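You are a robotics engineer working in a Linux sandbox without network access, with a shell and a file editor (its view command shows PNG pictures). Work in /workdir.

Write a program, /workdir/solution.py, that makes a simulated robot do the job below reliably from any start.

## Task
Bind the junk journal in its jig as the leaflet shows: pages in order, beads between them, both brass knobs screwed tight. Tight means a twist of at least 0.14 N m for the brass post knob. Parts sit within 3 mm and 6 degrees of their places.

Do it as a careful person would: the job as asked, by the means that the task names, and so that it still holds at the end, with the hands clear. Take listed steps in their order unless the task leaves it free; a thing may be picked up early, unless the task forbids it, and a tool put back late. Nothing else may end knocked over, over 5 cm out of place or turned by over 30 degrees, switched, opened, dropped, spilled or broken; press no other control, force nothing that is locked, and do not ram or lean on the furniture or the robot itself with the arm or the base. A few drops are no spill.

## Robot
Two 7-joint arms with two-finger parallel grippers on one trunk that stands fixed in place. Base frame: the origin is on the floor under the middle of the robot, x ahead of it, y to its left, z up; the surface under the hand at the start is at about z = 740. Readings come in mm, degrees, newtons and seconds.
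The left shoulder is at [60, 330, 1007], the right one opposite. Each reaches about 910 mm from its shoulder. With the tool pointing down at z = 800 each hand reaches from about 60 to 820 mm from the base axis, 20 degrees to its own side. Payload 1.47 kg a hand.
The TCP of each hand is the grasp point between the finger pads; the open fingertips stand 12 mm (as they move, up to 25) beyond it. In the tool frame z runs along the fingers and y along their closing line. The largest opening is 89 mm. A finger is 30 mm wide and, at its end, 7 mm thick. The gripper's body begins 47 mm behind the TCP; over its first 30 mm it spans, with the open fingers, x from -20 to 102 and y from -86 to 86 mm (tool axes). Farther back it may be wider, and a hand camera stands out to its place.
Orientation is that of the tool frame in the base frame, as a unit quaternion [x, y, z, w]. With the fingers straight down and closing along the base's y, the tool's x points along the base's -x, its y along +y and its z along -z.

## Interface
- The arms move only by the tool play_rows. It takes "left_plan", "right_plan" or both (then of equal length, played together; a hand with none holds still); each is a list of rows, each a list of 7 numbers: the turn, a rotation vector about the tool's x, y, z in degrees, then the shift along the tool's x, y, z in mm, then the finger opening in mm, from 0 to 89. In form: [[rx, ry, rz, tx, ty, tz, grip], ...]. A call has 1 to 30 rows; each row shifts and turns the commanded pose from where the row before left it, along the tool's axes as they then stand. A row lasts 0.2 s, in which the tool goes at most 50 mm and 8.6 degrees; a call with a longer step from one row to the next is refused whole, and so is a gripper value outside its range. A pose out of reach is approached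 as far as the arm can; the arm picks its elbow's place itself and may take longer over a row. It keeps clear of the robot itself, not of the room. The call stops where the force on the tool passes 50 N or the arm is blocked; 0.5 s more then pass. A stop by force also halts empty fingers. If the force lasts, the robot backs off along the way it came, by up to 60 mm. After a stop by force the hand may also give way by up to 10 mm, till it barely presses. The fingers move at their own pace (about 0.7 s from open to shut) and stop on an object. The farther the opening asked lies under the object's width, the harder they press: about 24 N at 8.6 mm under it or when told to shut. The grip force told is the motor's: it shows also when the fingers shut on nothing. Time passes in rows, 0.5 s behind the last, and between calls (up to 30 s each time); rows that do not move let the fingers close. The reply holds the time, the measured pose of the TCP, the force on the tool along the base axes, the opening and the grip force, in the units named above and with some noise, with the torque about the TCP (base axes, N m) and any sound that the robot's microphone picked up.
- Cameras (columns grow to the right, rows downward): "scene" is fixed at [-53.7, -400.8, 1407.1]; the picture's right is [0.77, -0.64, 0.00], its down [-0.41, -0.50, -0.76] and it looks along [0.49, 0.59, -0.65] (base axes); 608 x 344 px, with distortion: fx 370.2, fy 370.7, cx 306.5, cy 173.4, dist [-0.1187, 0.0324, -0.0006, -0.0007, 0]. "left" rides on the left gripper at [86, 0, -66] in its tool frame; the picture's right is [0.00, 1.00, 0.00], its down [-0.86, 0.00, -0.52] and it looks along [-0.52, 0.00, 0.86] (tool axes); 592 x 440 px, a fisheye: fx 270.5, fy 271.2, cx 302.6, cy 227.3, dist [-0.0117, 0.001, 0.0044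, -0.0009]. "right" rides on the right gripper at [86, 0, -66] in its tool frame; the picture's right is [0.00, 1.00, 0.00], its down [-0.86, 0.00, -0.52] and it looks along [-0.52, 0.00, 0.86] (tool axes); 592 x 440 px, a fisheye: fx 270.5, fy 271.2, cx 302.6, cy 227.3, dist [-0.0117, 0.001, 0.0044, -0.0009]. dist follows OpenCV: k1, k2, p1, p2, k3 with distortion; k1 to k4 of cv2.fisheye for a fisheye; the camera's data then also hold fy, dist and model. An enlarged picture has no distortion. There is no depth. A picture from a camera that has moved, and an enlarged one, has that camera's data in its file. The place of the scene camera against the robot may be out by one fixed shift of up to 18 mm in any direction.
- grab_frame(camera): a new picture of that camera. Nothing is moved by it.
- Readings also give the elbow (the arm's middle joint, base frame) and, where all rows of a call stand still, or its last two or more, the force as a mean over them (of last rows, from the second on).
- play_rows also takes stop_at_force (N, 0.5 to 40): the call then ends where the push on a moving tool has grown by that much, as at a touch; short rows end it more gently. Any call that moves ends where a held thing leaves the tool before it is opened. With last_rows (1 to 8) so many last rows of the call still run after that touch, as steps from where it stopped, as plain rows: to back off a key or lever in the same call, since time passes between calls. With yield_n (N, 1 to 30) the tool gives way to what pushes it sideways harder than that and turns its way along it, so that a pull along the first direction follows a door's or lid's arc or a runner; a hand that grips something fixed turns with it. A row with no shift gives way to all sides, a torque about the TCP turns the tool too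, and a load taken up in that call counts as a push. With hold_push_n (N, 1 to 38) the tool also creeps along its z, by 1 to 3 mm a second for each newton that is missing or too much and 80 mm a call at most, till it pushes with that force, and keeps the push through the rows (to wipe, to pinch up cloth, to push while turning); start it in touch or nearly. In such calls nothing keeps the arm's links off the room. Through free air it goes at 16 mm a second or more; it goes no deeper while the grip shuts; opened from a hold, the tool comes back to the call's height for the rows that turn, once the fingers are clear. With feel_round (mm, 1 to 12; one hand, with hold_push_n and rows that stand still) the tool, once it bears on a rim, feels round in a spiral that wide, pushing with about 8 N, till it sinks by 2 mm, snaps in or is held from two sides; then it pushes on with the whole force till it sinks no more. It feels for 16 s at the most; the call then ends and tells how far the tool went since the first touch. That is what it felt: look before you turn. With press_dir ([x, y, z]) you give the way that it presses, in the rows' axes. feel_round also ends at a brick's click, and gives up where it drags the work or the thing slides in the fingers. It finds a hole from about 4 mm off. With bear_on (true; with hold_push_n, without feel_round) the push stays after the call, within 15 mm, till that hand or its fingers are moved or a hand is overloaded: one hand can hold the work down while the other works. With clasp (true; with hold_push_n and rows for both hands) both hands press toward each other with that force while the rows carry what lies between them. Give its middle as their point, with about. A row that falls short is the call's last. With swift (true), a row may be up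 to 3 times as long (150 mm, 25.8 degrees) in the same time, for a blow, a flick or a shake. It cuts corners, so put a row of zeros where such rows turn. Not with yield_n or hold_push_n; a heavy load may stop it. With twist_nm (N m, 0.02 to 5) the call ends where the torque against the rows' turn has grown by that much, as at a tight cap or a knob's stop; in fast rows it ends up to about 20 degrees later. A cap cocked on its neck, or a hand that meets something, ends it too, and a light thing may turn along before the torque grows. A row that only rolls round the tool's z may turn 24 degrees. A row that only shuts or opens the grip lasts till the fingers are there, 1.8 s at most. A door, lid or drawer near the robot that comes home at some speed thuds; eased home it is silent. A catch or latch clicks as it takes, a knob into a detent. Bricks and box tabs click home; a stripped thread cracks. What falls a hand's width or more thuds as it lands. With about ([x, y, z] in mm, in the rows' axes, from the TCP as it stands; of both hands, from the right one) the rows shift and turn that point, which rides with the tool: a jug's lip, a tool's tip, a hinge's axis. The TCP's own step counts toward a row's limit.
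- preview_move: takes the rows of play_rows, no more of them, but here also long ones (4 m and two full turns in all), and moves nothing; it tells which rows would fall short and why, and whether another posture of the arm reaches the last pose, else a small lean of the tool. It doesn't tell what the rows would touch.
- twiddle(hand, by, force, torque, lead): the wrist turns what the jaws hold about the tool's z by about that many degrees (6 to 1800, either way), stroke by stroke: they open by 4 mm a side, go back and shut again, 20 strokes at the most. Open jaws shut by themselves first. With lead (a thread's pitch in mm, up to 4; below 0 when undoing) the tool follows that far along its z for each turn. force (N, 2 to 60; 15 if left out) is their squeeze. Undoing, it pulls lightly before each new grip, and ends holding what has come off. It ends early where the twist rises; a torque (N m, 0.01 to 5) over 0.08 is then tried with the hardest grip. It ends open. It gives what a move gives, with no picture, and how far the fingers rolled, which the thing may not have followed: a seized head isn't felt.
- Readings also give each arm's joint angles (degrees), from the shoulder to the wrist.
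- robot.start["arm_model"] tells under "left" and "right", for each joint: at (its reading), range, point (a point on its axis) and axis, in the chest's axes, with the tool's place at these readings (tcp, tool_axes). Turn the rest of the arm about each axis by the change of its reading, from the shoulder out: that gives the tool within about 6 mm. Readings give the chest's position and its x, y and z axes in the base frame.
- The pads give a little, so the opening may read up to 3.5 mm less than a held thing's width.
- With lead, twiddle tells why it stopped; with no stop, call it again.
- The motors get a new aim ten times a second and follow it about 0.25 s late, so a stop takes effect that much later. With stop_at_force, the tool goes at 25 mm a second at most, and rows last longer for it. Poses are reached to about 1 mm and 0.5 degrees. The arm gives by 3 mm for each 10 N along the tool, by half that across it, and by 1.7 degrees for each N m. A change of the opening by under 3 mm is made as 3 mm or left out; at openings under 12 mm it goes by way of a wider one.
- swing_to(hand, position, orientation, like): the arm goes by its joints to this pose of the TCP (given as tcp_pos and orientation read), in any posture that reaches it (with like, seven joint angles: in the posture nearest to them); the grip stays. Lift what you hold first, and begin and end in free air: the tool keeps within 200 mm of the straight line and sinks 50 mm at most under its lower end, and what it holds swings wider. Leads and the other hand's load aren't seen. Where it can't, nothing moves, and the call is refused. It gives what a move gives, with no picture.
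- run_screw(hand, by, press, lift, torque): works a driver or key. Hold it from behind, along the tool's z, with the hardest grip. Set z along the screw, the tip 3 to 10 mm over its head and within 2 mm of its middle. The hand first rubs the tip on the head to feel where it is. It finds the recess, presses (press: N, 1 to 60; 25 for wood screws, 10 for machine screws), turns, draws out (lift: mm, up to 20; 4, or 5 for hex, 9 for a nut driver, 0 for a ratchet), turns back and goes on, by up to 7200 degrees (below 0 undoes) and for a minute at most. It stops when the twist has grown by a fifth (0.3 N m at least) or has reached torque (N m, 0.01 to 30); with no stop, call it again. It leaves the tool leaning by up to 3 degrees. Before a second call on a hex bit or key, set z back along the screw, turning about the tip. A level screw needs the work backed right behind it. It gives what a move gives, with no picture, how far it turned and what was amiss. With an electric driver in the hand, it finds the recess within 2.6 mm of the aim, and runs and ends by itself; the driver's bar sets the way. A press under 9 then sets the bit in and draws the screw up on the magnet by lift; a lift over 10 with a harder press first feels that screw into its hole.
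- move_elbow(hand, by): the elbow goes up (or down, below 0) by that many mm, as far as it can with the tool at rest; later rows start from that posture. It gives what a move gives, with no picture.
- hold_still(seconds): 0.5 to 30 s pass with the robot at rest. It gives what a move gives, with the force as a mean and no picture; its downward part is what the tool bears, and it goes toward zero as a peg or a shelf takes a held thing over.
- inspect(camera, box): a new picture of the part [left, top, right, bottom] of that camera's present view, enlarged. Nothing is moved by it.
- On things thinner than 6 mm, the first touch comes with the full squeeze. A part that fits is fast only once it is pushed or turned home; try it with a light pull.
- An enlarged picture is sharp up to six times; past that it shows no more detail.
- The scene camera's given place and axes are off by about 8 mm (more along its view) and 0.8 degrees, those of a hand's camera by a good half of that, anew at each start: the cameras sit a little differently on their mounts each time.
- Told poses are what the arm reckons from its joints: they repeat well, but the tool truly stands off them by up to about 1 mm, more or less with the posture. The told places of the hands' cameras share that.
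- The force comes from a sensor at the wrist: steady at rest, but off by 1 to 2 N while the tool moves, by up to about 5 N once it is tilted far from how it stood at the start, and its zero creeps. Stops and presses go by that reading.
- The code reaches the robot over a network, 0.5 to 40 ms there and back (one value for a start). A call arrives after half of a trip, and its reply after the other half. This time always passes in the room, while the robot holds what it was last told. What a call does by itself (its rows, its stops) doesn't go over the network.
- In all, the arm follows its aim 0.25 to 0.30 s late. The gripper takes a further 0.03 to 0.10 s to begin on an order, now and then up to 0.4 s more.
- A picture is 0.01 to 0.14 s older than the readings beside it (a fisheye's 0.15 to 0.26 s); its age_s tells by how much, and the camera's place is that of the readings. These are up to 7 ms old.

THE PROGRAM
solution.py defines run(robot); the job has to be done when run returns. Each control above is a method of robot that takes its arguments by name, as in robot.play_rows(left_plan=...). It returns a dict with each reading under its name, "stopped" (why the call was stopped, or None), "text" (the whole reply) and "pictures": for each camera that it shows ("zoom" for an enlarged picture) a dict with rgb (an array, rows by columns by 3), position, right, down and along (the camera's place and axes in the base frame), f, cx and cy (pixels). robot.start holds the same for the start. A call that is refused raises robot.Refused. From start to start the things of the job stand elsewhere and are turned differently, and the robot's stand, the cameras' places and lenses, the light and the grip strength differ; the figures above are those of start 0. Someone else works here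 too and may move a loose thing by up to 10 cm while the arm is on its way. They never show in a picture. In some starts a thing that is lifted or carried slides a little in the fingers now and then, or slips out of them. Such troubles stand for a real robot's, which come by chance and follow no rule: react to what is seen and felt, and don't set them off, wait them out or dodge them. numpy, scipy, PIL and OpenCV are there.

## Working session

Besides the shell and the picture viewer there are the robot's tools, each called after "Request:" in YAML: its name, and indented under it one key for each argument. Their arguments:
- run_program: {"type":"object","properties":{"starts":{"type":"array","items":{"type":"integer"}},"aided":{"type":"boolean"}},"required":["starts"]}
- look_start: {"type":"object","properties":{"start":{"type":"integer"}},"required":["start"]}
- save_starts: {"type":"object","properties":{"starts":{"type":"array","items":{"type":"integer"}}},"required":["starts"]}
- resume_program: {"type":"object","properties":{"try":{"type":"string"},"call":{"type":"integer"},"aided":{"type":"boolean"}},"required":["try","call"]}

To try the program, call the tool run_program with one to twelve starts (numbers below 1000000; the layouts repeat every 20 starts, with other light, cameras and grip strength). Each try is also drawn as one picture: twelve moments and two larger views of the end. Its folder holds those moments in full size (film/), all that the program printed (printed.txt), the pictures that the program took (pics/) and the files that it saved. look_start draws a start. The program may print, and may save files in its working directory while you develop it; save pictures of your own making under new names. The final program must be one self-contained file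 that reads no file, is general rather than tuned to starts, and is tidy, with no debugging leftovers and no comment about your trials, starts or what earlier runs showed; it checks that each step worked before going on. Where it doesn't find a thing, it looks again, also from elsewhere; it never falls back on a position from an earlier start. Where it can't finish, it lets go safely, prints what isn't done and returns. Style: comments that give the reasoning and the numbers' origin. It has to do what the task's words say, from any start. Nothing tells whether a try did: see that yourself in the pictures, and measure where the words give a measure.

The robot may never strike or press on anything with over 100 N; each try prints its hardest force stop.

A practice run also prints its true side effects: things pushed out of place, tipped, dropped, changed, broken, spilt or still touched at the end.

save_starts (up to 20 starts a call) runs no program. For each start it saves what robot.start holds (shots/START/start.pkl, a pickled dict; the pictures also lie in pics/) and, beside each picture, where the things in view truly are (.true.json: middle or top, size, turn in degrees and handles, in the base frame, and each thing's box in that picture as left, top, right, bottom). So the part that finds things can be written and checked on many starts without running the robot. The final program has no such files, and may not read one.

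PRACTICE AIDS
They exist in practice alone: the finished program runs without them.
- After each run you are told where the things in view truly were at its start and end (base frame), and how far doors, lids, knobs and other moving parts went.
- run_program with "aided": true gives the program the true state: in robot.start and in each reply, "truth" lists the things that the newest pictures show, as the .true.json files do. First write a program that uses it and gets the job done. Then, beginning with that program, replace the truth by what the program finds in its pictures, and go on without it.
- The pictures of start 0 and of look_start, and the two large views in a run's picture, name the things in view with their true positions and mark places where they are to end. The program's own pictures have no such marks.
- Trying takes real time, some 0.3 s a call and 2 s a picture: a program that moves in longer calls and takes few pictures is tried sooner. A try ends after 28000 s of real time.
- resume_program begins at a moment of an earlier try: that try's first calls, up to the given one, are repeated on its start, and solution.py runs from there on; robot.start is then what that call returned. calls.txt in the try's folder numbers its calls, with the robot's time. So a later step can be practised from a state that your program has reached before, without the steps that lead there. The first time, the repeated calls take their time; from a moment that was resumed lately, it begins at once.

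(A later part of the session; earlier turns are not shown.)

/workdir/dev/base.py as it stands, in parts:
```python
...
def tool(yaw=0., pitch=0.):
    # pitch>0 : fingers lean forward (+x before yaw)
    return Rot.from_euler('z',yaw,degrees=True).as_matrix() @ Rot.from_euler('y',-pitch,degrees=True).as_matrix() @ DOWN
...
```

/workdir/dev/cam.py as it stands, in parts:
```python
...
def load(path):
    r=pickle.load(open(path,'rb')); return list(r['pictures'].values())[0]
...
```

View /workdir/view/a.png

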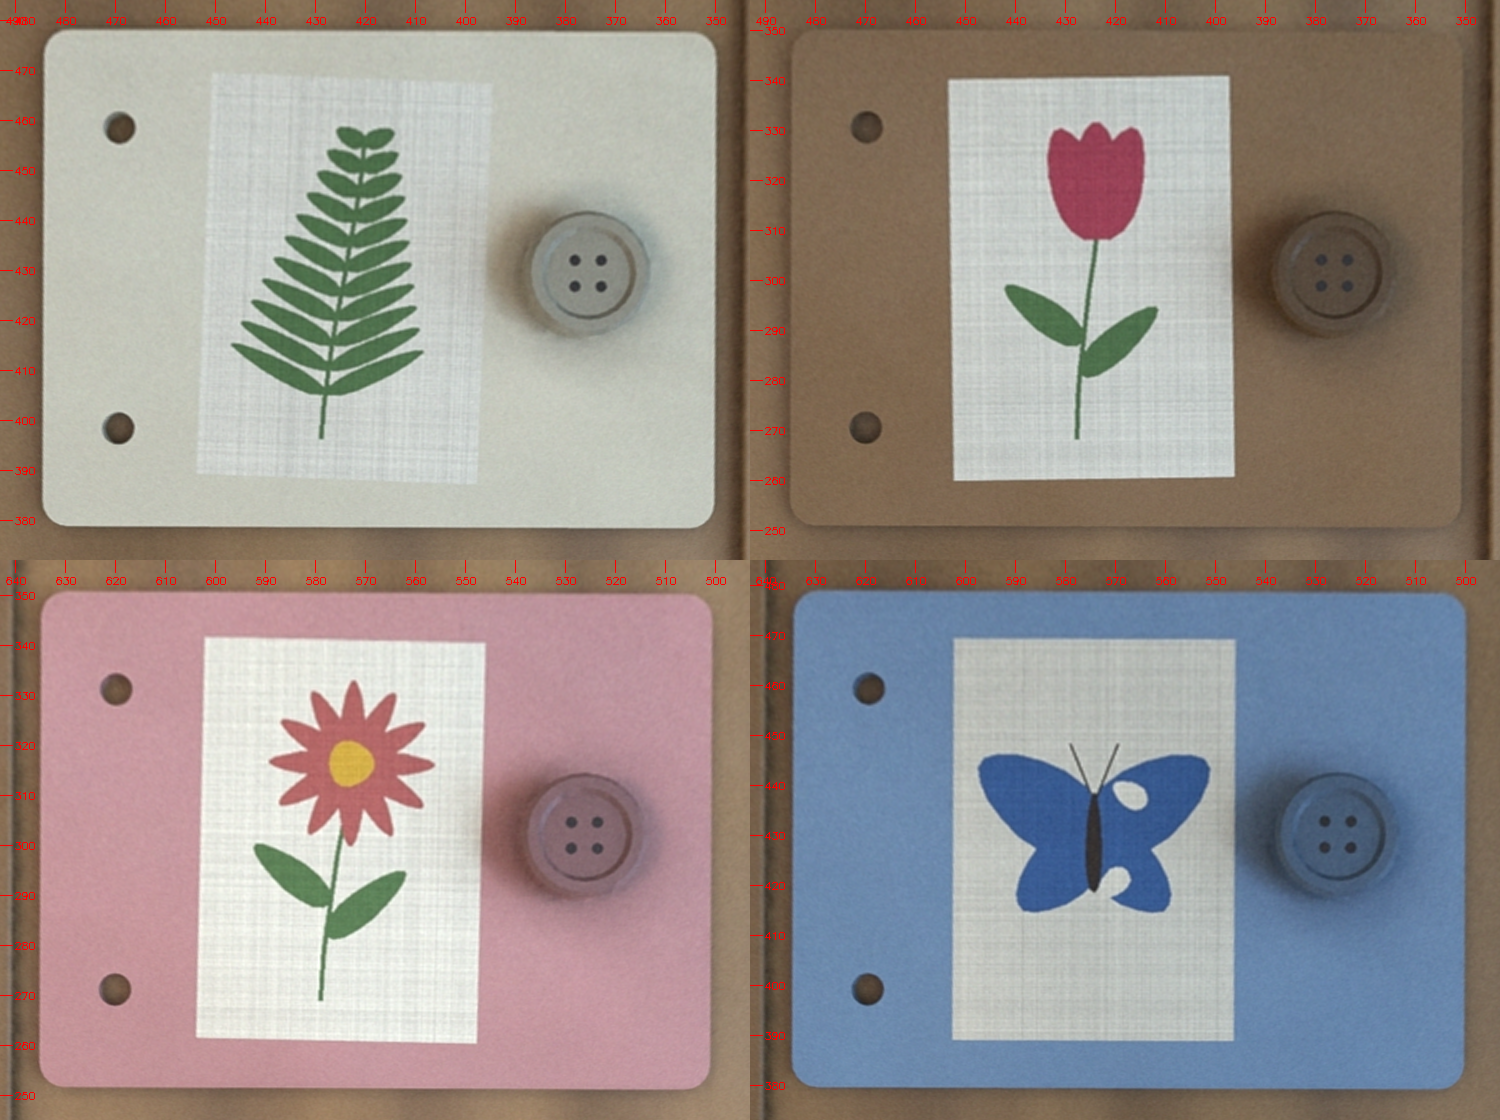

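View /workdir/view/b.png

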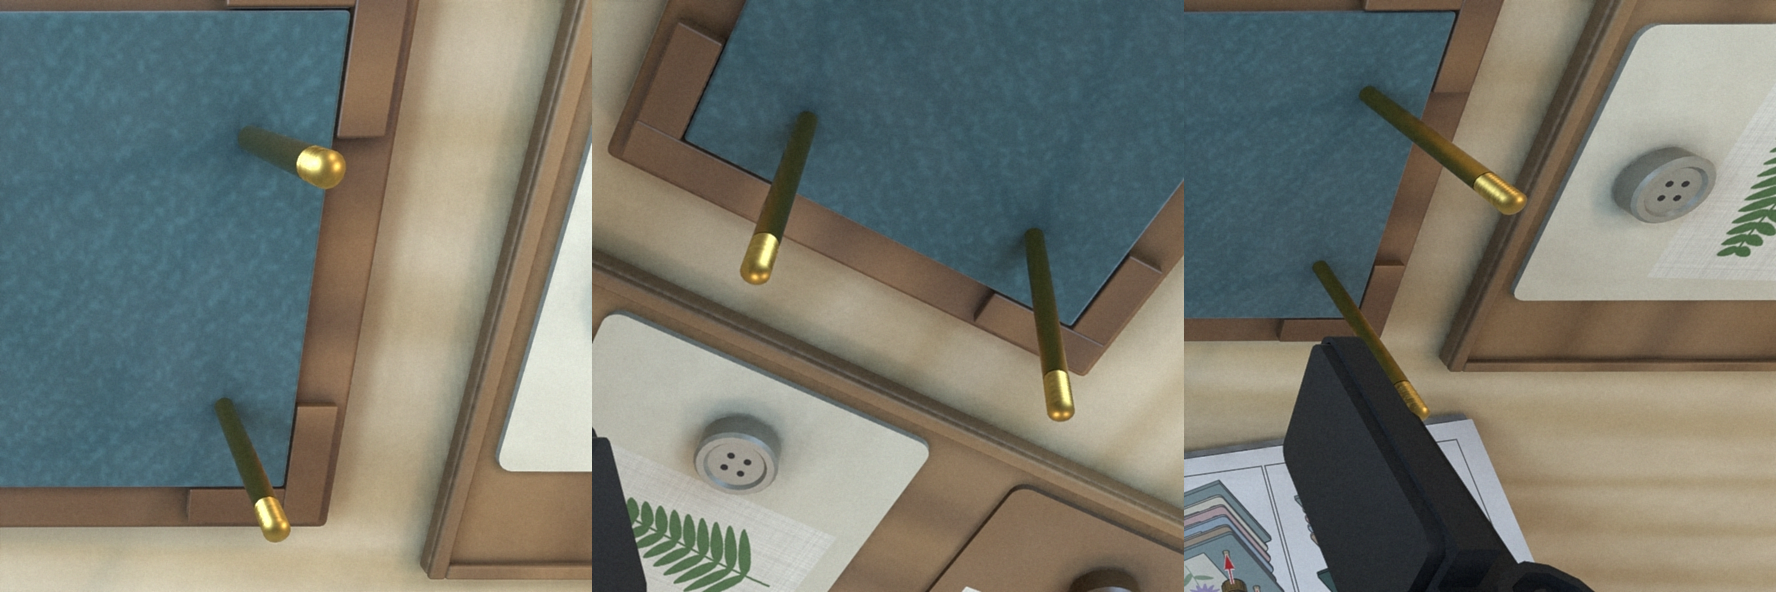

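```bash
mkdir -p /workdir/dev/src; cd /workdir/dev; cat > src/10_vision.py <<'E'
# --------------------------------------------------------------------------------------
# Geometry
# --------------------------------------------------------------------------------------

def spin(degrees):
    """The matrix of a turn about z."""
    return turn([0.0, 0.0, degrees])


def turn(vector):
    """The matrix of a rotation vector in degrees."""
    return Rotation.from_rotvec(np.radians(vector)).as_matrix()


def wrap(degrees):
    return (degrees + 180.0) % 360.0 - 180.0


def unit(v):
    return v / (np.linalg.norm(v, axis=-1, keepdims=True) + 1e-12)


class Pose:
    """A place `p` and axes `R` (columns). Called with local points, it gives outer ones."""

    def __init__(self, p, R=None):
        self.p = np.array(p, float)
        self.R = np.eye(3) if R is None else np.array(R, float)

    def __call__(self, points):
        return np.asarray(points, float) @ self.R.T + self.p

    def __matmul__(self, other):
        return Pose(self(other.p), self.R @ other.R)

    def inverse(self):
        return Pose(-self.R.T @ self.p, self.R.T)

    def moved(self, step):
        """Shifted by step[:3] and turned about its own origin by step[3:] (outer axes)."""
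        return Pose(self.p + step[:3], turn(step[3:6]) @ self.R)

    @property
    def yaw(self):
        return math.degrees(math.atan2(-self.R[0, 1], self.R[1, 1]))

    @property
    def tilt(self):
        return math.degrees(math.acos(min(1.0, abs(self.R[2, 2]))))


# --------------------------------------------------------------------------------------
# Pictures
# --------------------------------------------------------------------------------------

class View:
    """A hand camera's picture (fisheye or enlarged) with the hand's state at that moment."""

    def __init__(self, picture, tool, opening, mount):
        self.rgb = picture["rgb"].astype(np.float32)
        self.lens = {k: v for k, v in picture.items() if k != "rgb"}
        self.tool, self.opening = tool, opening
        self.camera = tool @ mount
        self.smooth = cv2.GaussianBlur(self.rgb, (0, 0), 0.9)

    def project(self, points):
        lens = self.lens
        x, y, z = np.moveaxis(self.camera.inverse()(points), -1, 0)
        if lens.get("model") == "fisheye":
            r = np.hypot(x, y) + 1e-9
            a = np.arctan2(r, z)
            scale = a * np.polyval([*lens["dist"][::-1], 1.0], a * a) / r
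        else:
            scale = 1.0 / np.maximum(z, 1e-3)
        return np.stack([lens["cx"] + lens["f"] * x * scale,
                         lens["cy"] + lens.get("fy", lens["f"]) * y * scale], -1)

    def scale(self, point):
        """Pixels per mm at a point."""
        across = self.project(np.array([point, point + self.camera.R[:, 0]]))
        return float(np.linalg.norm(across[1] - across[0]))

    def shows(self, points, margin=3.0):
        """Which points lie in the picture and are not behind the hand's own fingers or body."""
        uv = self.project(points)
        rows, cols = self.rgb.shape[:2]
        seen = (uv > margin).all(-1) & (uv < [cols - 1 - margin, rows - 1 - margin]).all(-1)
        if self.lens.get("model") == "fisheye":
            centre = [self.lens["cx"], self.lens["cy"]]
            seen &= np.linalg.norm(uv - centre, axis=-1) < FISHEYE_CIRCLE - margin
        to_tool = self.tool.inverse()
        eye = to_tool(self.camera.p)
        sight = to_tool(points) - eye
        half, tip = self.opening / 2, finger_reach(self.opening)
        for x in (16.0, 5.0, -5.0, -16.0):
            part = (x - eye[0]) / np.minimum(sight[..., 0], -1e-6)
            y = np.abs(eye[1] + part * sight[..., 1])
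            back = tip - (eye[2] + part * sight[..., 2])
            thick = np.interp(back, *FINGER_PROFILE)
            finger = (back > -1.0) & (y > half - 1.0) & (y < half + thick)
            seen &= ~((part < 1.0) & (finger | (back > 45.0) & (y < 75.0)))
        return seen

    @staticmethod
    def sample(image, uv):
        uv = uv.astype(np.float32)
        return cv2.remap(image, uv[..., 0], uv[..., 1], cv2.INTER_LINEAR,
                         borderMode=cv2.BORDER_REPLICATE)

    def colour(self, points):
        """The median colour at those of the points that show, or None."""
        points = points[self.shows(points)]
        if len(points) < 3:
            return None
        return np.median(self.sample(self.smooth, self.project(points)[None])[0], axis=0)


# --------------------------------------------------------------------------------------
# Edge models. An outline is a function of the eye's place in the thing's own frame. It
# returns groups of edge points, each with the edge's direction there.
# --------------------------------------------------------------------------------------

def ring(centre, radius, count):
    a = (np.arange(count) + 0.5) * 2 * np.pi / count
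    out = np.stack([np.cos(a), np.sin(a), 0 * a], 1)
    return np.array(centre, float) + radius * out, np.cross([0, 0, 1.0], out)


def stretch(a, b, count):
    a, b = np.array(a, float), np.array(b, float)
    return np.linspace(a, b, count), np.tile(unit(b - a), (count, 1))


def brink(edge, eye, hollow=False):
    """The part of a face's counterclockwise rim whose wall the eye cannot see. Only there is
    the rim a single clean edge; elsewhere the wall's foot runs close beside it."""
    points, along = edge
    outward = np.cross(along, [0, 0, 1.0]) * (-1 if hollow else 1)
    hidden = (outward * unit(eye - points)).sum(1) < 0.03
    return points[hidden], along[hidden]


def join(edges):
    return tuple(np.concatenate(part) for part in zip(*edges))


def sides(low, high, z, inset, count):
    """The four sides of a rectangle, counterclockwise, without their ends."""
    (x0, y0), (x1, y1) = low, high
    return [stretch([x0 + inset, y0, z], [x1 - inset, y0, z], count),
            stretch([x1, y0 + inset, z], [x1, y1 - inset, z], count),
            stretch([x1 - inset, y1, z], [x0 + inset, y1, z], count),
            stretch([x0, y1 - inset, z], [x0, y0 + inset, z], count)]


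def flanks(foot, radius, low, high, eye, count):
    """The two lines along which the eye's sight grazes an upright cylinder."""
    toward = (eye - foot)[:2]
    aside = math.acos(min(1.0, radius / np.linalg.norm(toward)))
    edges = []
    for a in math.atan2(toward[1], toward[0]) + np.array([-aside, aside]):
        at = foot + radius * np.array([math.cos(a), math.sin(a), 0.0])
        edges.append(stretch(at + [0, 0, low], at + [0, 0, high], count))
    return join(edges)


def post_outline(eye, bare, top=(0.0, 0.0, 0.0)):
    """A post, from the top of its domed tip: the flanks over `bare` mm, and the dome."""
    top = np.array(top, float)
    centre = top - [0, 0, POST_RADIUS]
    sight = unit(eye - centre)
    side = unit(np.cross(sight, [0, 0, 1.0]))
    up = np.cross(side, sight)
    a = np.linspace(0.1, np.pi - 0.1, 20)[:, None]
    dome = (centre + POST_RADIUS * (np.cos(a) * side + np.sin(a) * up),
            np.cos(a) * up - np.sin(a) * side)
    return [flanks(top, POST_RADIUS, -bare, -POST_RADIUS, eye, 16), dome]


def posts_outline(eye, bare):
    """Both posts, in the jig's frame."""
    return [group for x in POST_X for group in post_outline(eye, bare, (x, 0.0, POST_HEIGHT))]


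def button_dots(leaf):
    return [ring([x, BUTTON_Y + y, leaf.button_height - DOT_DEPTH], DOT_RADIUS, 8)
            for x in (-DOT_OFFSET, DOT_OFFSET) for y in (-DOT_OFFSET, DOT_OFFSET)]


def jig_outline(eye):
    """The empty jig: the back cover's rim between the corner blocks, its button, the posts."""
    rim = sides(*BACK.corners, 0.0, JIG_BLOCK, 24)
    return [join([brink(side, eye) for side in rim]), join(button_dots(BACK)),
            *posts_outline(eye, POST_HEIGHT - 20.0)]


def leaf_outline(leaf, eye):
    """A page or cover: its rim, its white scrap, its two holes and its button's dots."""
    rim = [brink(side, eye) for side in sides(*leaf.corners, 0.0, 8.0, 22)]
    scrap = Pose([0.0, SCRAP_Y, 0.0], spin(leaf.scrap_turn))
    points, along = join(sides(-SCRAP_HALF, SCRAP_HALF, 0.0, 2.0, 18))
    holes = [brink(ring([x, 0, 0], HOLE_RADIUS, 32), eye, hollow=True) for x in POST_X]
    return [join(rim), (scrap(points), along @ scrap.R.T), join(holes), join(button_dots(leaf))]


def bead_outline(eye):
    """A bead, from the middle of its top: the bore's rim and the far half of the shoulder."""
    return [ring([0, 0, 0], BEAD_BORE, 40),
            brink(ring([0, 0, -BEAD_BEVEL], BEAD.radius, 64), eye)]


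def knob_outline(eye):
    """A knob, from the middle of its top: the rim of its flat top."""
    return [ring([0, 0, 0], KNOB_FLAT, 64)]


# --------------------------------------------------------------------------------------
# Fitting edge models to pictures
# --------------------------------------------------------------------------------------

def visible_edges(view, outline, pose):
    """The outline's points that show: (local points, pixels, pixel normals, group numbers)."""
    groups = outline(pose.inverse()(view.camera.p))
    points, along = join(groups)
    group = np.concatenate([np.full(len(g[0]), i) for i, g in enumerate(groups)])
    keep = view.shows(pose(points))
    points, along, group = points[keep], along[keep], group[keep]
    uv = view.project(pose(points))
    tangent = unit(view.project(pose(points + 0.1 * along)) - uv)
    return points, uv, tangent[:, ::-1] * [1, -1], group


def nearest_steps(view, uv, normal, reach):
    """Across each expected edge, the strongest colour step within `reach` pixels, nearer
    ones preferred: (its offset in pixels, its steepness in grey levels a pixel)."""
    s = np.arange(-math.ceil(2 * reach) - 2, math.ceil(2 * reach) + 3) * 0.5
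    line = uv[:, None] + s[:, None] * normal[:, None]
    tangent = (normal[:, ::-1] * [1, -1])[:, None]
    profile = sum(view.sample(view.smooth, line + k * tangent) for k in (-1, 0, 1)) / 3
    steep = np.linalg.norm(profile[:, 2:] - profile[:, :-2], axis=2)
    left, mid, right = steep[:, :-2], steep[:, 1:-1], steep[:, 2:]
    s = s[2:-2]
    merit = np.where((mid >= left) & (mid > right), mid, 0.0) * np.exp(-(s / reach) ** 2)
    at = np.arange(len(uv)), merit.argmax(1)
    bend = np.minimum(left[at] - 2 * mid[at] + right[at], -1e-6)
    offset = s[at[1]] + 0.5 * np.clip(0.5 * (left[at] - right[at]) / bend, -1, 1)
    return offset, np.where(merit[at] > 0, mid[at], 0.0)


def trace(view, outline, pose, reach_mm):
    """Finds the outline's edges near where the pose puts them. Returns a function that gives
    their weighted misfit in mm for another pose."""
    points, uv, normal, _ = visible_edges(view, outline, pose)
    if not len(points):
        return lambda other: np.zeros(0)
    scale = view.scale(pose(points.mean(0)))
    offset, steep = nearest_steps(view, uv, normal, max(1.5, reach_mm * scale))
    found = uv + offset[:, None] * normal
    weight = steep ** 2 / (steep ** 2 + FAINT_EDGE ** 2) / scale
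    return lambda other: weight * ((view.project(other(points)) - found) * normal).sum(1)


def support(view, outline, pose):
    """For each group of the outline, the share of its points in view that lie on an edge."""
    points, uv, normal, group = visible_edges(view, outline, pose)
    count = len(outline(pose.inverse()(view.camera.p)))
    if not len(points):
        return np.zeros(count)
    near = max(1.0, 0.25 * view.scale(pose(points.mean(0))))
    offset, steep = nearest_steps(view, uv, normal, 2.5 * near)
    good = (np.abs(offset) < near) & (steep > FAINT_EDGE)
    return np.bincount(group, good, count) / np.maximum(np.bincount(group, None, count), 6)


def solve(misfit, spread, reach_mm):
    """The step of least robust misfit. `spread` is how far each unknown may be expected to
    stray (0 holds it); misfit(step) returns the edges' misfit and the unknowns' strayings."""
    spread = np.array(spread, float)
    free = spread > 0
    soft = max(0.12, 0.25 * reach_mm)

    def residuals(x):
        step = np.zeros(len(spread))
        step[free] = x
        edges, stray = misfit(step)
        robust = np.sign(edges) * np.sqrt(np.log1p((edges / soft) ** 2))
        return np.concatenate([robust, stray[free] / spread[free]])

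    step = np.zeros(len(spread))
    step[free] = least_squares(residuals, step[free], max_nfev=15).x
    return step


def fit(views, outline, start, spread, reaches=(1.5, 0.8, 0.4)):
    """Draws a pose onto the edges in the views, with an ever shorter reach (mm)."""
    total = np.zeros(6)
    for reach in reaches:
        traces = [trace(view, outline, start.moved(total), reach) for view in views]

        def misfit(step):
            pose = start.moved(total + step)
            return np.concatenate([t(pose) for t in traces]), total + step

        total = total + solve(misfit, spread, reach)
    return start.moved(total)


def search(view, outline, poses, span, pitch):
    """Of the given poses, each also shifted level on a grid of +-span mm, the one whose outline
    lies best on edges of the right direction. This gives `fit` a start that it can trust."""
    grid = np.arange(-span, span + 1e-6, pitch)
    shifts = np.stack(np.meshgrid(grid, grid, [0.0]), -1).reshape(-1, 3)
    blur = max(1.0, 0.5 * pitch * view.scale(poses[0].p))
    image = cv2.GaussianBlur(view.rgb, (0, 0), blur)
    slopes = [cv2.Sobel(image, cv2.CV_32F, *d, scale=blur / 8) for d in ((1, 0), (0, 1))]
    best, best_merit = poses[0], -np.inf
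    for pose in poses:
        points, _, normal, _ = visible_edges(view, outline, pose)
        if len(points) < 12:
            continue
        uv = view.project(pose(points) + shifts[:, None])
        du, dv = (view.sample(slope, uv) for slope in slopes)
        nu, nv = normal.astype(np.float32).T[..., None]
        across = np.linalg.norm(du * nu + dv * nv, axis=2)
        lengthwise = np.linalg.norm(du * nv - dv * nu, axis=2)
        merit = ((across - lengthwise) / (across + lengthwise + 3 * FAINT_EDGE)).mean(1)
        if merit.max() > best_merit:
            best_merit, best = merit.max(), Pose(pose.p + shifts[merit.argmax()], pose.R)
    return best


E
cat > src/00_head.py <<'E'
import math
from dataclasses import dataclass
import cv2
import numpy as np
from scipy.optimize import least_squares
from scipy.spatial.transform import Rotation

@dataclass(frozen=True)
class Leaf:
    name: str
    corners: tuple
    thickness: float
    button_radius: float
    button_height: float
    scrap_turn: float

@dataclass(frozen=True)
class Puck:
    name: str
    radius: float
    height: float
PAGE=((-49.5,-119.),(49.5,15.)); COVER=((-52.5,-122.),(52.5,18.))
CREAM=Leaf('cream',PAGE,2,12,9,-2.2); PINK=Leaf('pink',PAGE,2,12,9,-1.); BLUE=Leaf('blue',PAGE,2,12,9,0.); BROWN=Leaf('brown',PAGE,2,12,9,.9)
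FRONT=Leaf('cover',COVER,3,14,11,1.6); BACK=Leaf('back',COVER,3,12,9,0)
BEAD=Puck('bead',9.5,9); KNOB=Puck('knob',11,13)
BEAD_BORE=3.25; BEAD_BEVEL=1.; KNOB_FLAT=10.
POST_X=(-30.,30.); POST_RADIUS=2.5; POST_HEIGHT=65.; HOLE_RADIUS=3.2
BUTTON_Y=-92.; DOT_DEPTH=1.; DOT_RADIUS=1.1; DOT_OFFSET=2.5; JIG_BLOCK=28.
SCRAP_Y=-45.; SCRAP_HALF=np.array([40.,28.])
FISHEYE_CIRCLE=290.; FAINT_EDGE=2.0
FINGER_PROFILE=([0,10,12,30,45],[9,9,14,18,45])
def finger_reach(opening): return float(np.interp(opening,[0,14,19,28,35,45,60,89],[24.3,25.4,25.5,25.2,24.7,24.,21.3,12.3]))
E
cat > vz.py <<'E'
import pickle, cv2, numpy as np, glob, sys
np.set_printoptions(suppress=True,linewidth=200,precision=2)
import types
S=types.ModuleType('S'); sys.modules['S']=S
exec(compile(''.join(open(f).read() for f in sorted(glob.glob('/workdir/dev/src/*.py'))),'S','exec'),S.__dict__)
from S import *
A0=np.array([[0,1,0],[-.8562,0,-.5166],[-.5166,0,.8562]]).T
M0=Pose([86,0,-66.4],Rotation.from_matrix(A0).as_matrix())
def wr(name,im): cv2.imwrite('/workdir/view/'+name+'.png',np.ascontiguousarray(im[...,::-1]).astype(np.uint8) if im.ndim==3 else im)
def oldview(path,mount,opening=89):
    r=pickle.load(open(path,'rb')); return View(list(r['pictures'].values())[0],Pose(*r['pose']),opening,mount)
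def draw(view,items,k=1,crop=None):
    im=cv2.resize(view.rgb,None,fx=k,fy=k,interpolation=cv2.INTER_CUBIC).clip(0,255).astype(np.uint8)
    for outline,pose in items:
        P,uv,n,g=visible_edges(view,outline,pose)
        for p,gi in zip(uv,g):
            q=np.round((p+.5)*k-.5).astype(int); im[max(q[1],0):q[1]+1+(k>1),max(q[0],0):q[0]+1+(k>1)]=[(255,0,0),(255,0,255),(0,255,0),(0,255,255)][gi%4]
    return im
E
cat > geo.py <<'E'
from vz import *
R='/workdir/runs/010_start0/'
m=np.array([0.94,-3.8,-5.7,0,0,0]); 
mount=Pose(M0.p+m[:3],M0.R@turn([-0.186,0.047,0.224]))
V=[oldview(R+f'{k}{i}.pkl',mount) for i in range(7) for k in ('jig','post')]
def joint(views,outline,pose,mount,params,mspread,pspread,reaches=(1.5,.8,.5,.4,.4)):
    # params: list of (getter,setter)
    x=np.array([g() for g,s in params],float)
    for reach in reaches:
        for v in views: v.camera=v.tool@mount
        meas=[]
        for v in views:
            eye=pose.inverse()(v.camera.p)
            P0=join(outline(eye))[0]; keep=v.shows(pose(P0))
            P,uv,n,g=visible_edges(v,outline,pose)
            if not len(P): continue
            J=[]
            for (gt,st),xi in zip(params,x):
                st(xi+1e-4); P1=join(outline(eye))[0]; st(xi)
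                J.append((P1-P0)[keep]/1e-4 if len(P1)==len(P0) else 0*P)
            sc=v.scale(pose(P.mean(0))); off,stp=nearest_steps(v,uv,n,max(1.5,reach*sc))
            meas.append((v,P,np.array(J).reshape(len(params),-1,3),uv+off[:,None]*n,n,stp**2/(stp**2+4)/sc,g))
        def res(s,full=False):
            po=pose.moved(s[:6]); mo=mount.moved(s[6:12]); out=[]
            for v,P,J,f,n,w,g in meas:
                v.camera=v.tool@mo
                out.append(w*((v.project(po(P+np.tensordot(s[12:],J,1)))-f)*n).sum(1))
            return out if full else (np.concatenate(out),s)
        s=solve(res,list(pspread)+list(mspread)+[5]*len(params),reach)
        e=res(s,True)
        pose=pose.moved(s[:6]); mount=mount.moved(s[6:12]); x=x+s[12:]
        for (g,st),xi in zip(params,x): st(xi)
    return pose,mount,x,e,meas
def G(name): return (lambda:getattr(S,name)),(lambda v:setattr(S,name,v))
def L(leaf,name): return (lambda:getattr(leaf,name)),(lambda v:object.__setattr__(leaf,name,v))
def corner(leaf,i):
    def get(): c=leaf.corners; return [c[1][0],c[0][1],c[1][1]][i]
    def st(v):
        a=[leaf.corners[1][0],leaf.corners[0][1],leaf.corners[1][1]]; a[i]=v; object.__setattr__(leaf,'corners',((-a[0],a[1]),(a[0],a[2])))
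    return get,st
PX=(lambda:S.POST_X[1]),(lambda v:setattr(S,'POST_X',(-v,v)))
def SH(i):
    def st(v): a=S.SCRAP_HALF.copy(); a[i]=v; S.SCRAP_HALF=a
    return (lambda:S.SCRAP_HALF[i]),st
if __name__=='__main__':
    pose=Pose([425,271.7,758])
    pose=search(V[0],jig_outline,[pose],4,.5); print(pose.p)
    pose,mount,x,e,meas=joint(V,jig_outline,pose,mount,[G('POST_RADIUS'),G('POST_HEIGHT'),PX,G('BUTTON_Y'),G('DOT_DEPTH'),G('DOT_RADIUS'),G('DOT_OFFSET'),corner(BACK,0),corner(BACK,1),corner(BACK,2)],[5,5,5,1,1,1],[5,5,0,0,0,5])
    print(pose.p,pose.yaw,mount.p,np.degrees(Rotation.from_matrix(mount.R@M0.R.T).as_rotvec()),x)
    for v,ee in zip(V,e): print(np.median(abs(ee)).round(3),support(v,jig_outline,pose),(fit([v],jig_outline,pose,[5,5,0,0,0,5]).p-pose.p))
    pickle.dump((mount.p,mount.R),open('mount0.pkl','wb'))
    wr('a',np.hstack([draw(V[i],[(jig_outline,pose)],1) for i in (0,5,11)]))
    for leaf,c in ((CREAM,(428,418)),(PINK,(301,568)),(BLUE,(429,568)),(BROWN,(300,418)),(FRONT,(436,6))):
        W=[oldview(R+f'{leaf.name}{i}.pkl',mount) for i in range(3)]
        o=lambda eye:leaf_outline(leaf,eye)
        pose=search(W[0],o,[Pose([c[0],c[1]+52,746+leaf.thickness])],4,.5)
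        pose,_,x,e,meas=joint(W,o,pose,mount,[L(leaf,'scrap_turn'),G('SCRAP_Y'),SH(0),SH(1),G('HOLE_RADIUS'),PX,G('BUTTON_Y'),G('DOT_DEPTH'),G('DOT_RADIUS'),G('DOT_OFFSET'),corner(leaf,0),corner(leaf,1),corner(leaf,2)],[0]*6,[5,5,5,0,0,5])
        print(leaf.name,pose.p,round(pose.yaw,2),x,[support(v,o,pose) for v in W])
E
python3 geo.py
```

```text
[424.5 272.2 758. ]
[424.76 272.14 758.  ] -0.14081487750770338 [ 88.08  -2.98 -71.72] [ 0.05 -0.53  0.37] [   2.42   66.04   30.02  -91.98    0.7     1.      2.49   52.48 -121.97   17.85]
0.146 [0.97 1.   0.84 0.45 0.81 0.9 ] [-0.06  0.15  0.  ]
0.126 [0.94 0.   0.88 0.2  0.59 0.75] [0.09 0.37 0.  ]
0.081 [1.   1.   0.94 0.45 0.94 0.9 ] [-0.08  0.01  0.  ]
0.108 [1.   0.   0.94 0.75 0.88 0.85] [-0.09  0.    0.  ]
0.129 [0.73 0.97 0.75 1.   1.   1.  ] [ 0.2  -0.21  0.  ]
0.071 [1.   0.   0.84 0.8  0.97 0.9 ] [0.05 0.   0.  ]
0.149 [0.9  1.   0.91 1.   0.94 0.85] [ 0.07 -0.16  0.  ]
0.113 [1.   0.   1.   0.35 0.97 0.75] [ 0.18 -0.09  0.  ]
0.124 [1.   0.97 0.88 1.   0.91 1.  ] [-0.07 -0.    0.  ]
0.101 [1.   0.   0.75 0.8  1.   0.8 ] [0.1  0.11 0.  ]
0.088 [0.97 1.   0.84 0.45 0.71 0.  ] [ 0.11 -0.06  0.  ]
0.099 [0.94 0.   0.84 0.65 0.64 0.  ] [0.16 0.01 0.  ]
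0.095 [1.   1.   0.97 0.45 0.91 1.  ] [0.05 0.01 0.  ]
0.073 [1.   0.   0.94 0.5  0.97 0.55] [-0.    0.15  0.  ]
cream [428.36 469.49 749.43] -0.41 [  -2.01  -44.86   39.9    27.9     3.13   29.92  -91.68    1.3     0.97    2.49   49.39 -118.55   15.01] [array([1., 1., 1., 1.]), array([1., 1., 1., 1.]), array([1., 1., 1., 1.])]
pink [300.97 619.83 749.66] -0.46 [  -1.    -44.76   39.88   27.91    3.21   29.89  -91.55    1.25    0.99    2.5    49.32 -118.44   14.91] [array([1., 1., 1., 1.]), array([1., 1., 1., 1.]), array([0.75, 1.  , 1.  , 0.75])]
blue [429.1  619.42 749.19] -0.43 [   0.    -44.91   39.99   28.03    3.16   29.98  -91.85    1.22    0.98    2.49   49.44 -118.86   14.99] [array([0.73, 0.83, 0.97, 0.75]), array([1., 1., 1., 1.]), array([1., 1., 1., 1.])]
brown [300.11 469.89 749.03] -0.4 [   1.03  -44.94   40.     28.      3.22   29.96  -91.84    1.21    1.02    2.5    49.34 -118.74   14.85] [array([0.55, 0.51, 0.59, 0.44]), array([0.92, 1.  , 1.  , 1.  ]), array([1., 1., 1., 1.])]
cover [436.42  57.21 749.99] -0.53 [   1.96  -44.92   40.     28.05    3.19   29.98  -91.86    1.11    1.03    2.5    52.41 -121.87   17.88] [array([0.52, 0.5 , 0.62, 0.53]), array([1., 1., 1., 1.]), array([1.  , 1.  , 0.97, 1.  ])]
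```

```bash
cd /workdir/dev; sed -i 's/-2.2); PINK/-2.); PINK/; s/9,.9)/9,1.)/; s/11,1.6)/11,2.)/; s/DOT_RADIUS=1.1/DOT_RADIUS=1./; s/POST_RADIUS=2.5; POST_HEIGHT=65./POST_RADIUS=2.42; POST_HEIGHT=66./' src/00_head.py
cat > geo2.py <<'E'
from vz import *
R='/workdir/runs/010_start0/'
mount=Pose(*pickle.load(open('mount0.pkl','rb')))
things=[(jig_outline,Pose([424.76,272.14,758]),[oldview(R+f'{k}{i}.pkl',mount) for i in range(7) for k in ('jig',)])]
for leaf,c in ((CREAM,(428.3,469.5)),(PINK,(301,619.8)),(BLUE,(429.1,619.4)),(BROWN,(300.1,469.9)),(FRONT,(436.4,57.2))):
    things.append(((lambda eye,leaf=leaf:leaf_outline(leaf,eye)),Pose([*c,747+leaf.thickness],spin(-.4)),[oldview(R+f'{leaf.name}{i}.pkl',mount) for i in range(3)]))
# per-view free pose -> camera pose in the thing's frame
rows=[]
for k,(o,pose,V) in enumerate(things):
    for v in V:
        p=fit([v],o,pose,[5,5,5,3,3,3],(1.5,.8,.5,.4,.4))
        rows.append((k,v,v.camera.inverse()@p,support(v,o,p)))
def res(x,full=False):
    mo=mount.moved(x[:6]); out=[]
    for k,v,cp,s in rows:
        w=v.tool@mo@cp; y=x[6+4*k:10+4*k]; P=Pose(things[k][1].p+y[:3],spin(y[3]))
        c=[0,-45,0]
        out.append(np.r_[w(c)-P(c),np.degrees(Rotation.from_matrix(w.R@P.R.T).as_rotvec())])
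    out=np.array(out)
    return out if full else np.r_[(out*[1,1,1,1,1,2]).ravel(),x[8]*10]
s=least_squares(res,np.zeros(30),loss='soft_l1',f_scale=.2); mo=mount.moved(s.x[:6])
print(mo.p,np.degrees(Rotation.from_matrix(mo.R@M0.R.T).as_rotvec())); print(s.x[6:].reshape(-1,4)+[[*t[1].p,0] for t in things])
for r,e in zip(rows,res(s.x,True)): print(r[0],e,r[1].tool.p,round(r[1].tool.yaw),r[3])
E
python3 geo2.py
```

```text
[ 87.56  -3.59 -71.89] [-0.05 -0.41  0.16]
[[424.72 272.08 758.     0.05]
 [428.4  469.69 748.98  -0.23]
 [301.05 620.1  748.97  -0.26]
 [429.04 619.61 749.07  -0.24]
 [300.09 470.13 748.7   -0.2 ]
 [436.39  57.42 749.79  -0.34]]
0 [-0.03  0.08 -0.12 -0.17  0.19 -0.07] [469.9 239.9 880.1] 0 [0.97 1.   0.94 0.75 0.75 0.9 ]
0 [-0.12  0.05 -0.32 -0.15  0.17  0.06] [469.9 239.9 879.9] 60 [1.   1.   0.97 0.55 0.97 1.  ]
0 [ 0.1  -0.07  0.35 -0.27  0.06  0.04] [420.  259.7 880.2] 120 [0.93 1.   0.91 1.   0.94 1.  ]
0 [ 0.05 -0.5   0.17 -0.17  0.23 -0.  ] [469.9 239.8 880.1] -25 [0.93 1.   1.   1.   0.94 0.85]
0 [-0.05  0.08 -0.02 -0.08  0.07 -0.15] [399.7 259.6 880.1] 0 [1.   1.   0.94 0.95 0.91 1.  ]
0 [-0.06 -0.    0.18 -0.1   0.21 -0.  ] [419.9 180.  860.2] 0 [0.97 1.   0.84 0.55 0.71 0.  ]
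0 [ 0.11  0.06 -0.18 -0.05  0.22  0.08] [419.9 300.7 899.5] 90 [1.   1.   1.   0.95 0.91 0.75]
1 [-0.09 -0.13  0.05 -0.01  0.02 -0.04] [487.1 418.3 859.8] 0 [1. 1. 1. 1.]
1 [ 0.08 -0.04  0.04  0.05 -0.09 -0.  ] [427.3 388.7 850. ] 0 [1. 1. 1. 1.]
1 [ 0.01  0.23 -0.1   0.06  0.04  0.04] [438.7 467.9 860.2] 80 [1. 1. 1. 1.]
2 [-0.08 -0.14 -0.06 -0.05  0.    0.01] [361. 569. 860.] 0 [1. 1. 1. 1.]
2 [ 0.18  0.2  -0.08  0.02 -0.09  0.01] [301.2 537.3 849.6] 0 [1. 1. 1. 1.]
2 [-0.07 -0.03  0.17 -0.02  0.08 -0.02] [311.8 617.4 860.3] 80 [1. 1. 1. 1.]
3 [ 0.03  0.11 -0.04  0.03 -0.1   0.05] [488.5 568.5 860.5] 0 [1. 1. 1. 1.]
3 [-0.03 -0.08  0.03 -0.   -0.   -0.03] [429.6 537.9 850.4] 0 [1. 1. 1. 1.]
3 [ 0.01 -0.03  0.01 -0.04 -0.03 -0.02] [438.9 617.1 860.5] 80 [1. 1. 1. 1.]
4 [ 0.04  0.15 -0.    0.04 -0.07 -0.01] [359.5 417.2 859.6] 0 [0.97 1.   1.   1.  ]
4 [-0.02 -0.17  0.06 -0.1  -0.1  -0.  ] [299.  388.  850.2] 0 [0.94 1.   1.   1.  ]
4 [-0.02  0.01 -0.06  0.05 -0.01  0.01] [310.1 467.6 859.5] 80 [1. 1. 1. 1.]
5 [-0.02  0.15 -0.05  0.02 -0.08  0.02] [496.2   5.7 860.5] 0 [1. 1. 1. 1.]
5 [-0.   -0.04  0.03 -0.09  0.01 -0.06] [435.8 -23.  850.5] 0 [1. 1. 1. 1.]
5 [ 0.02 -0.09  0.02  0.    0.1   0.03] [445.6  56.  860.4] 80 [1. 1. 1. 1.]
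```

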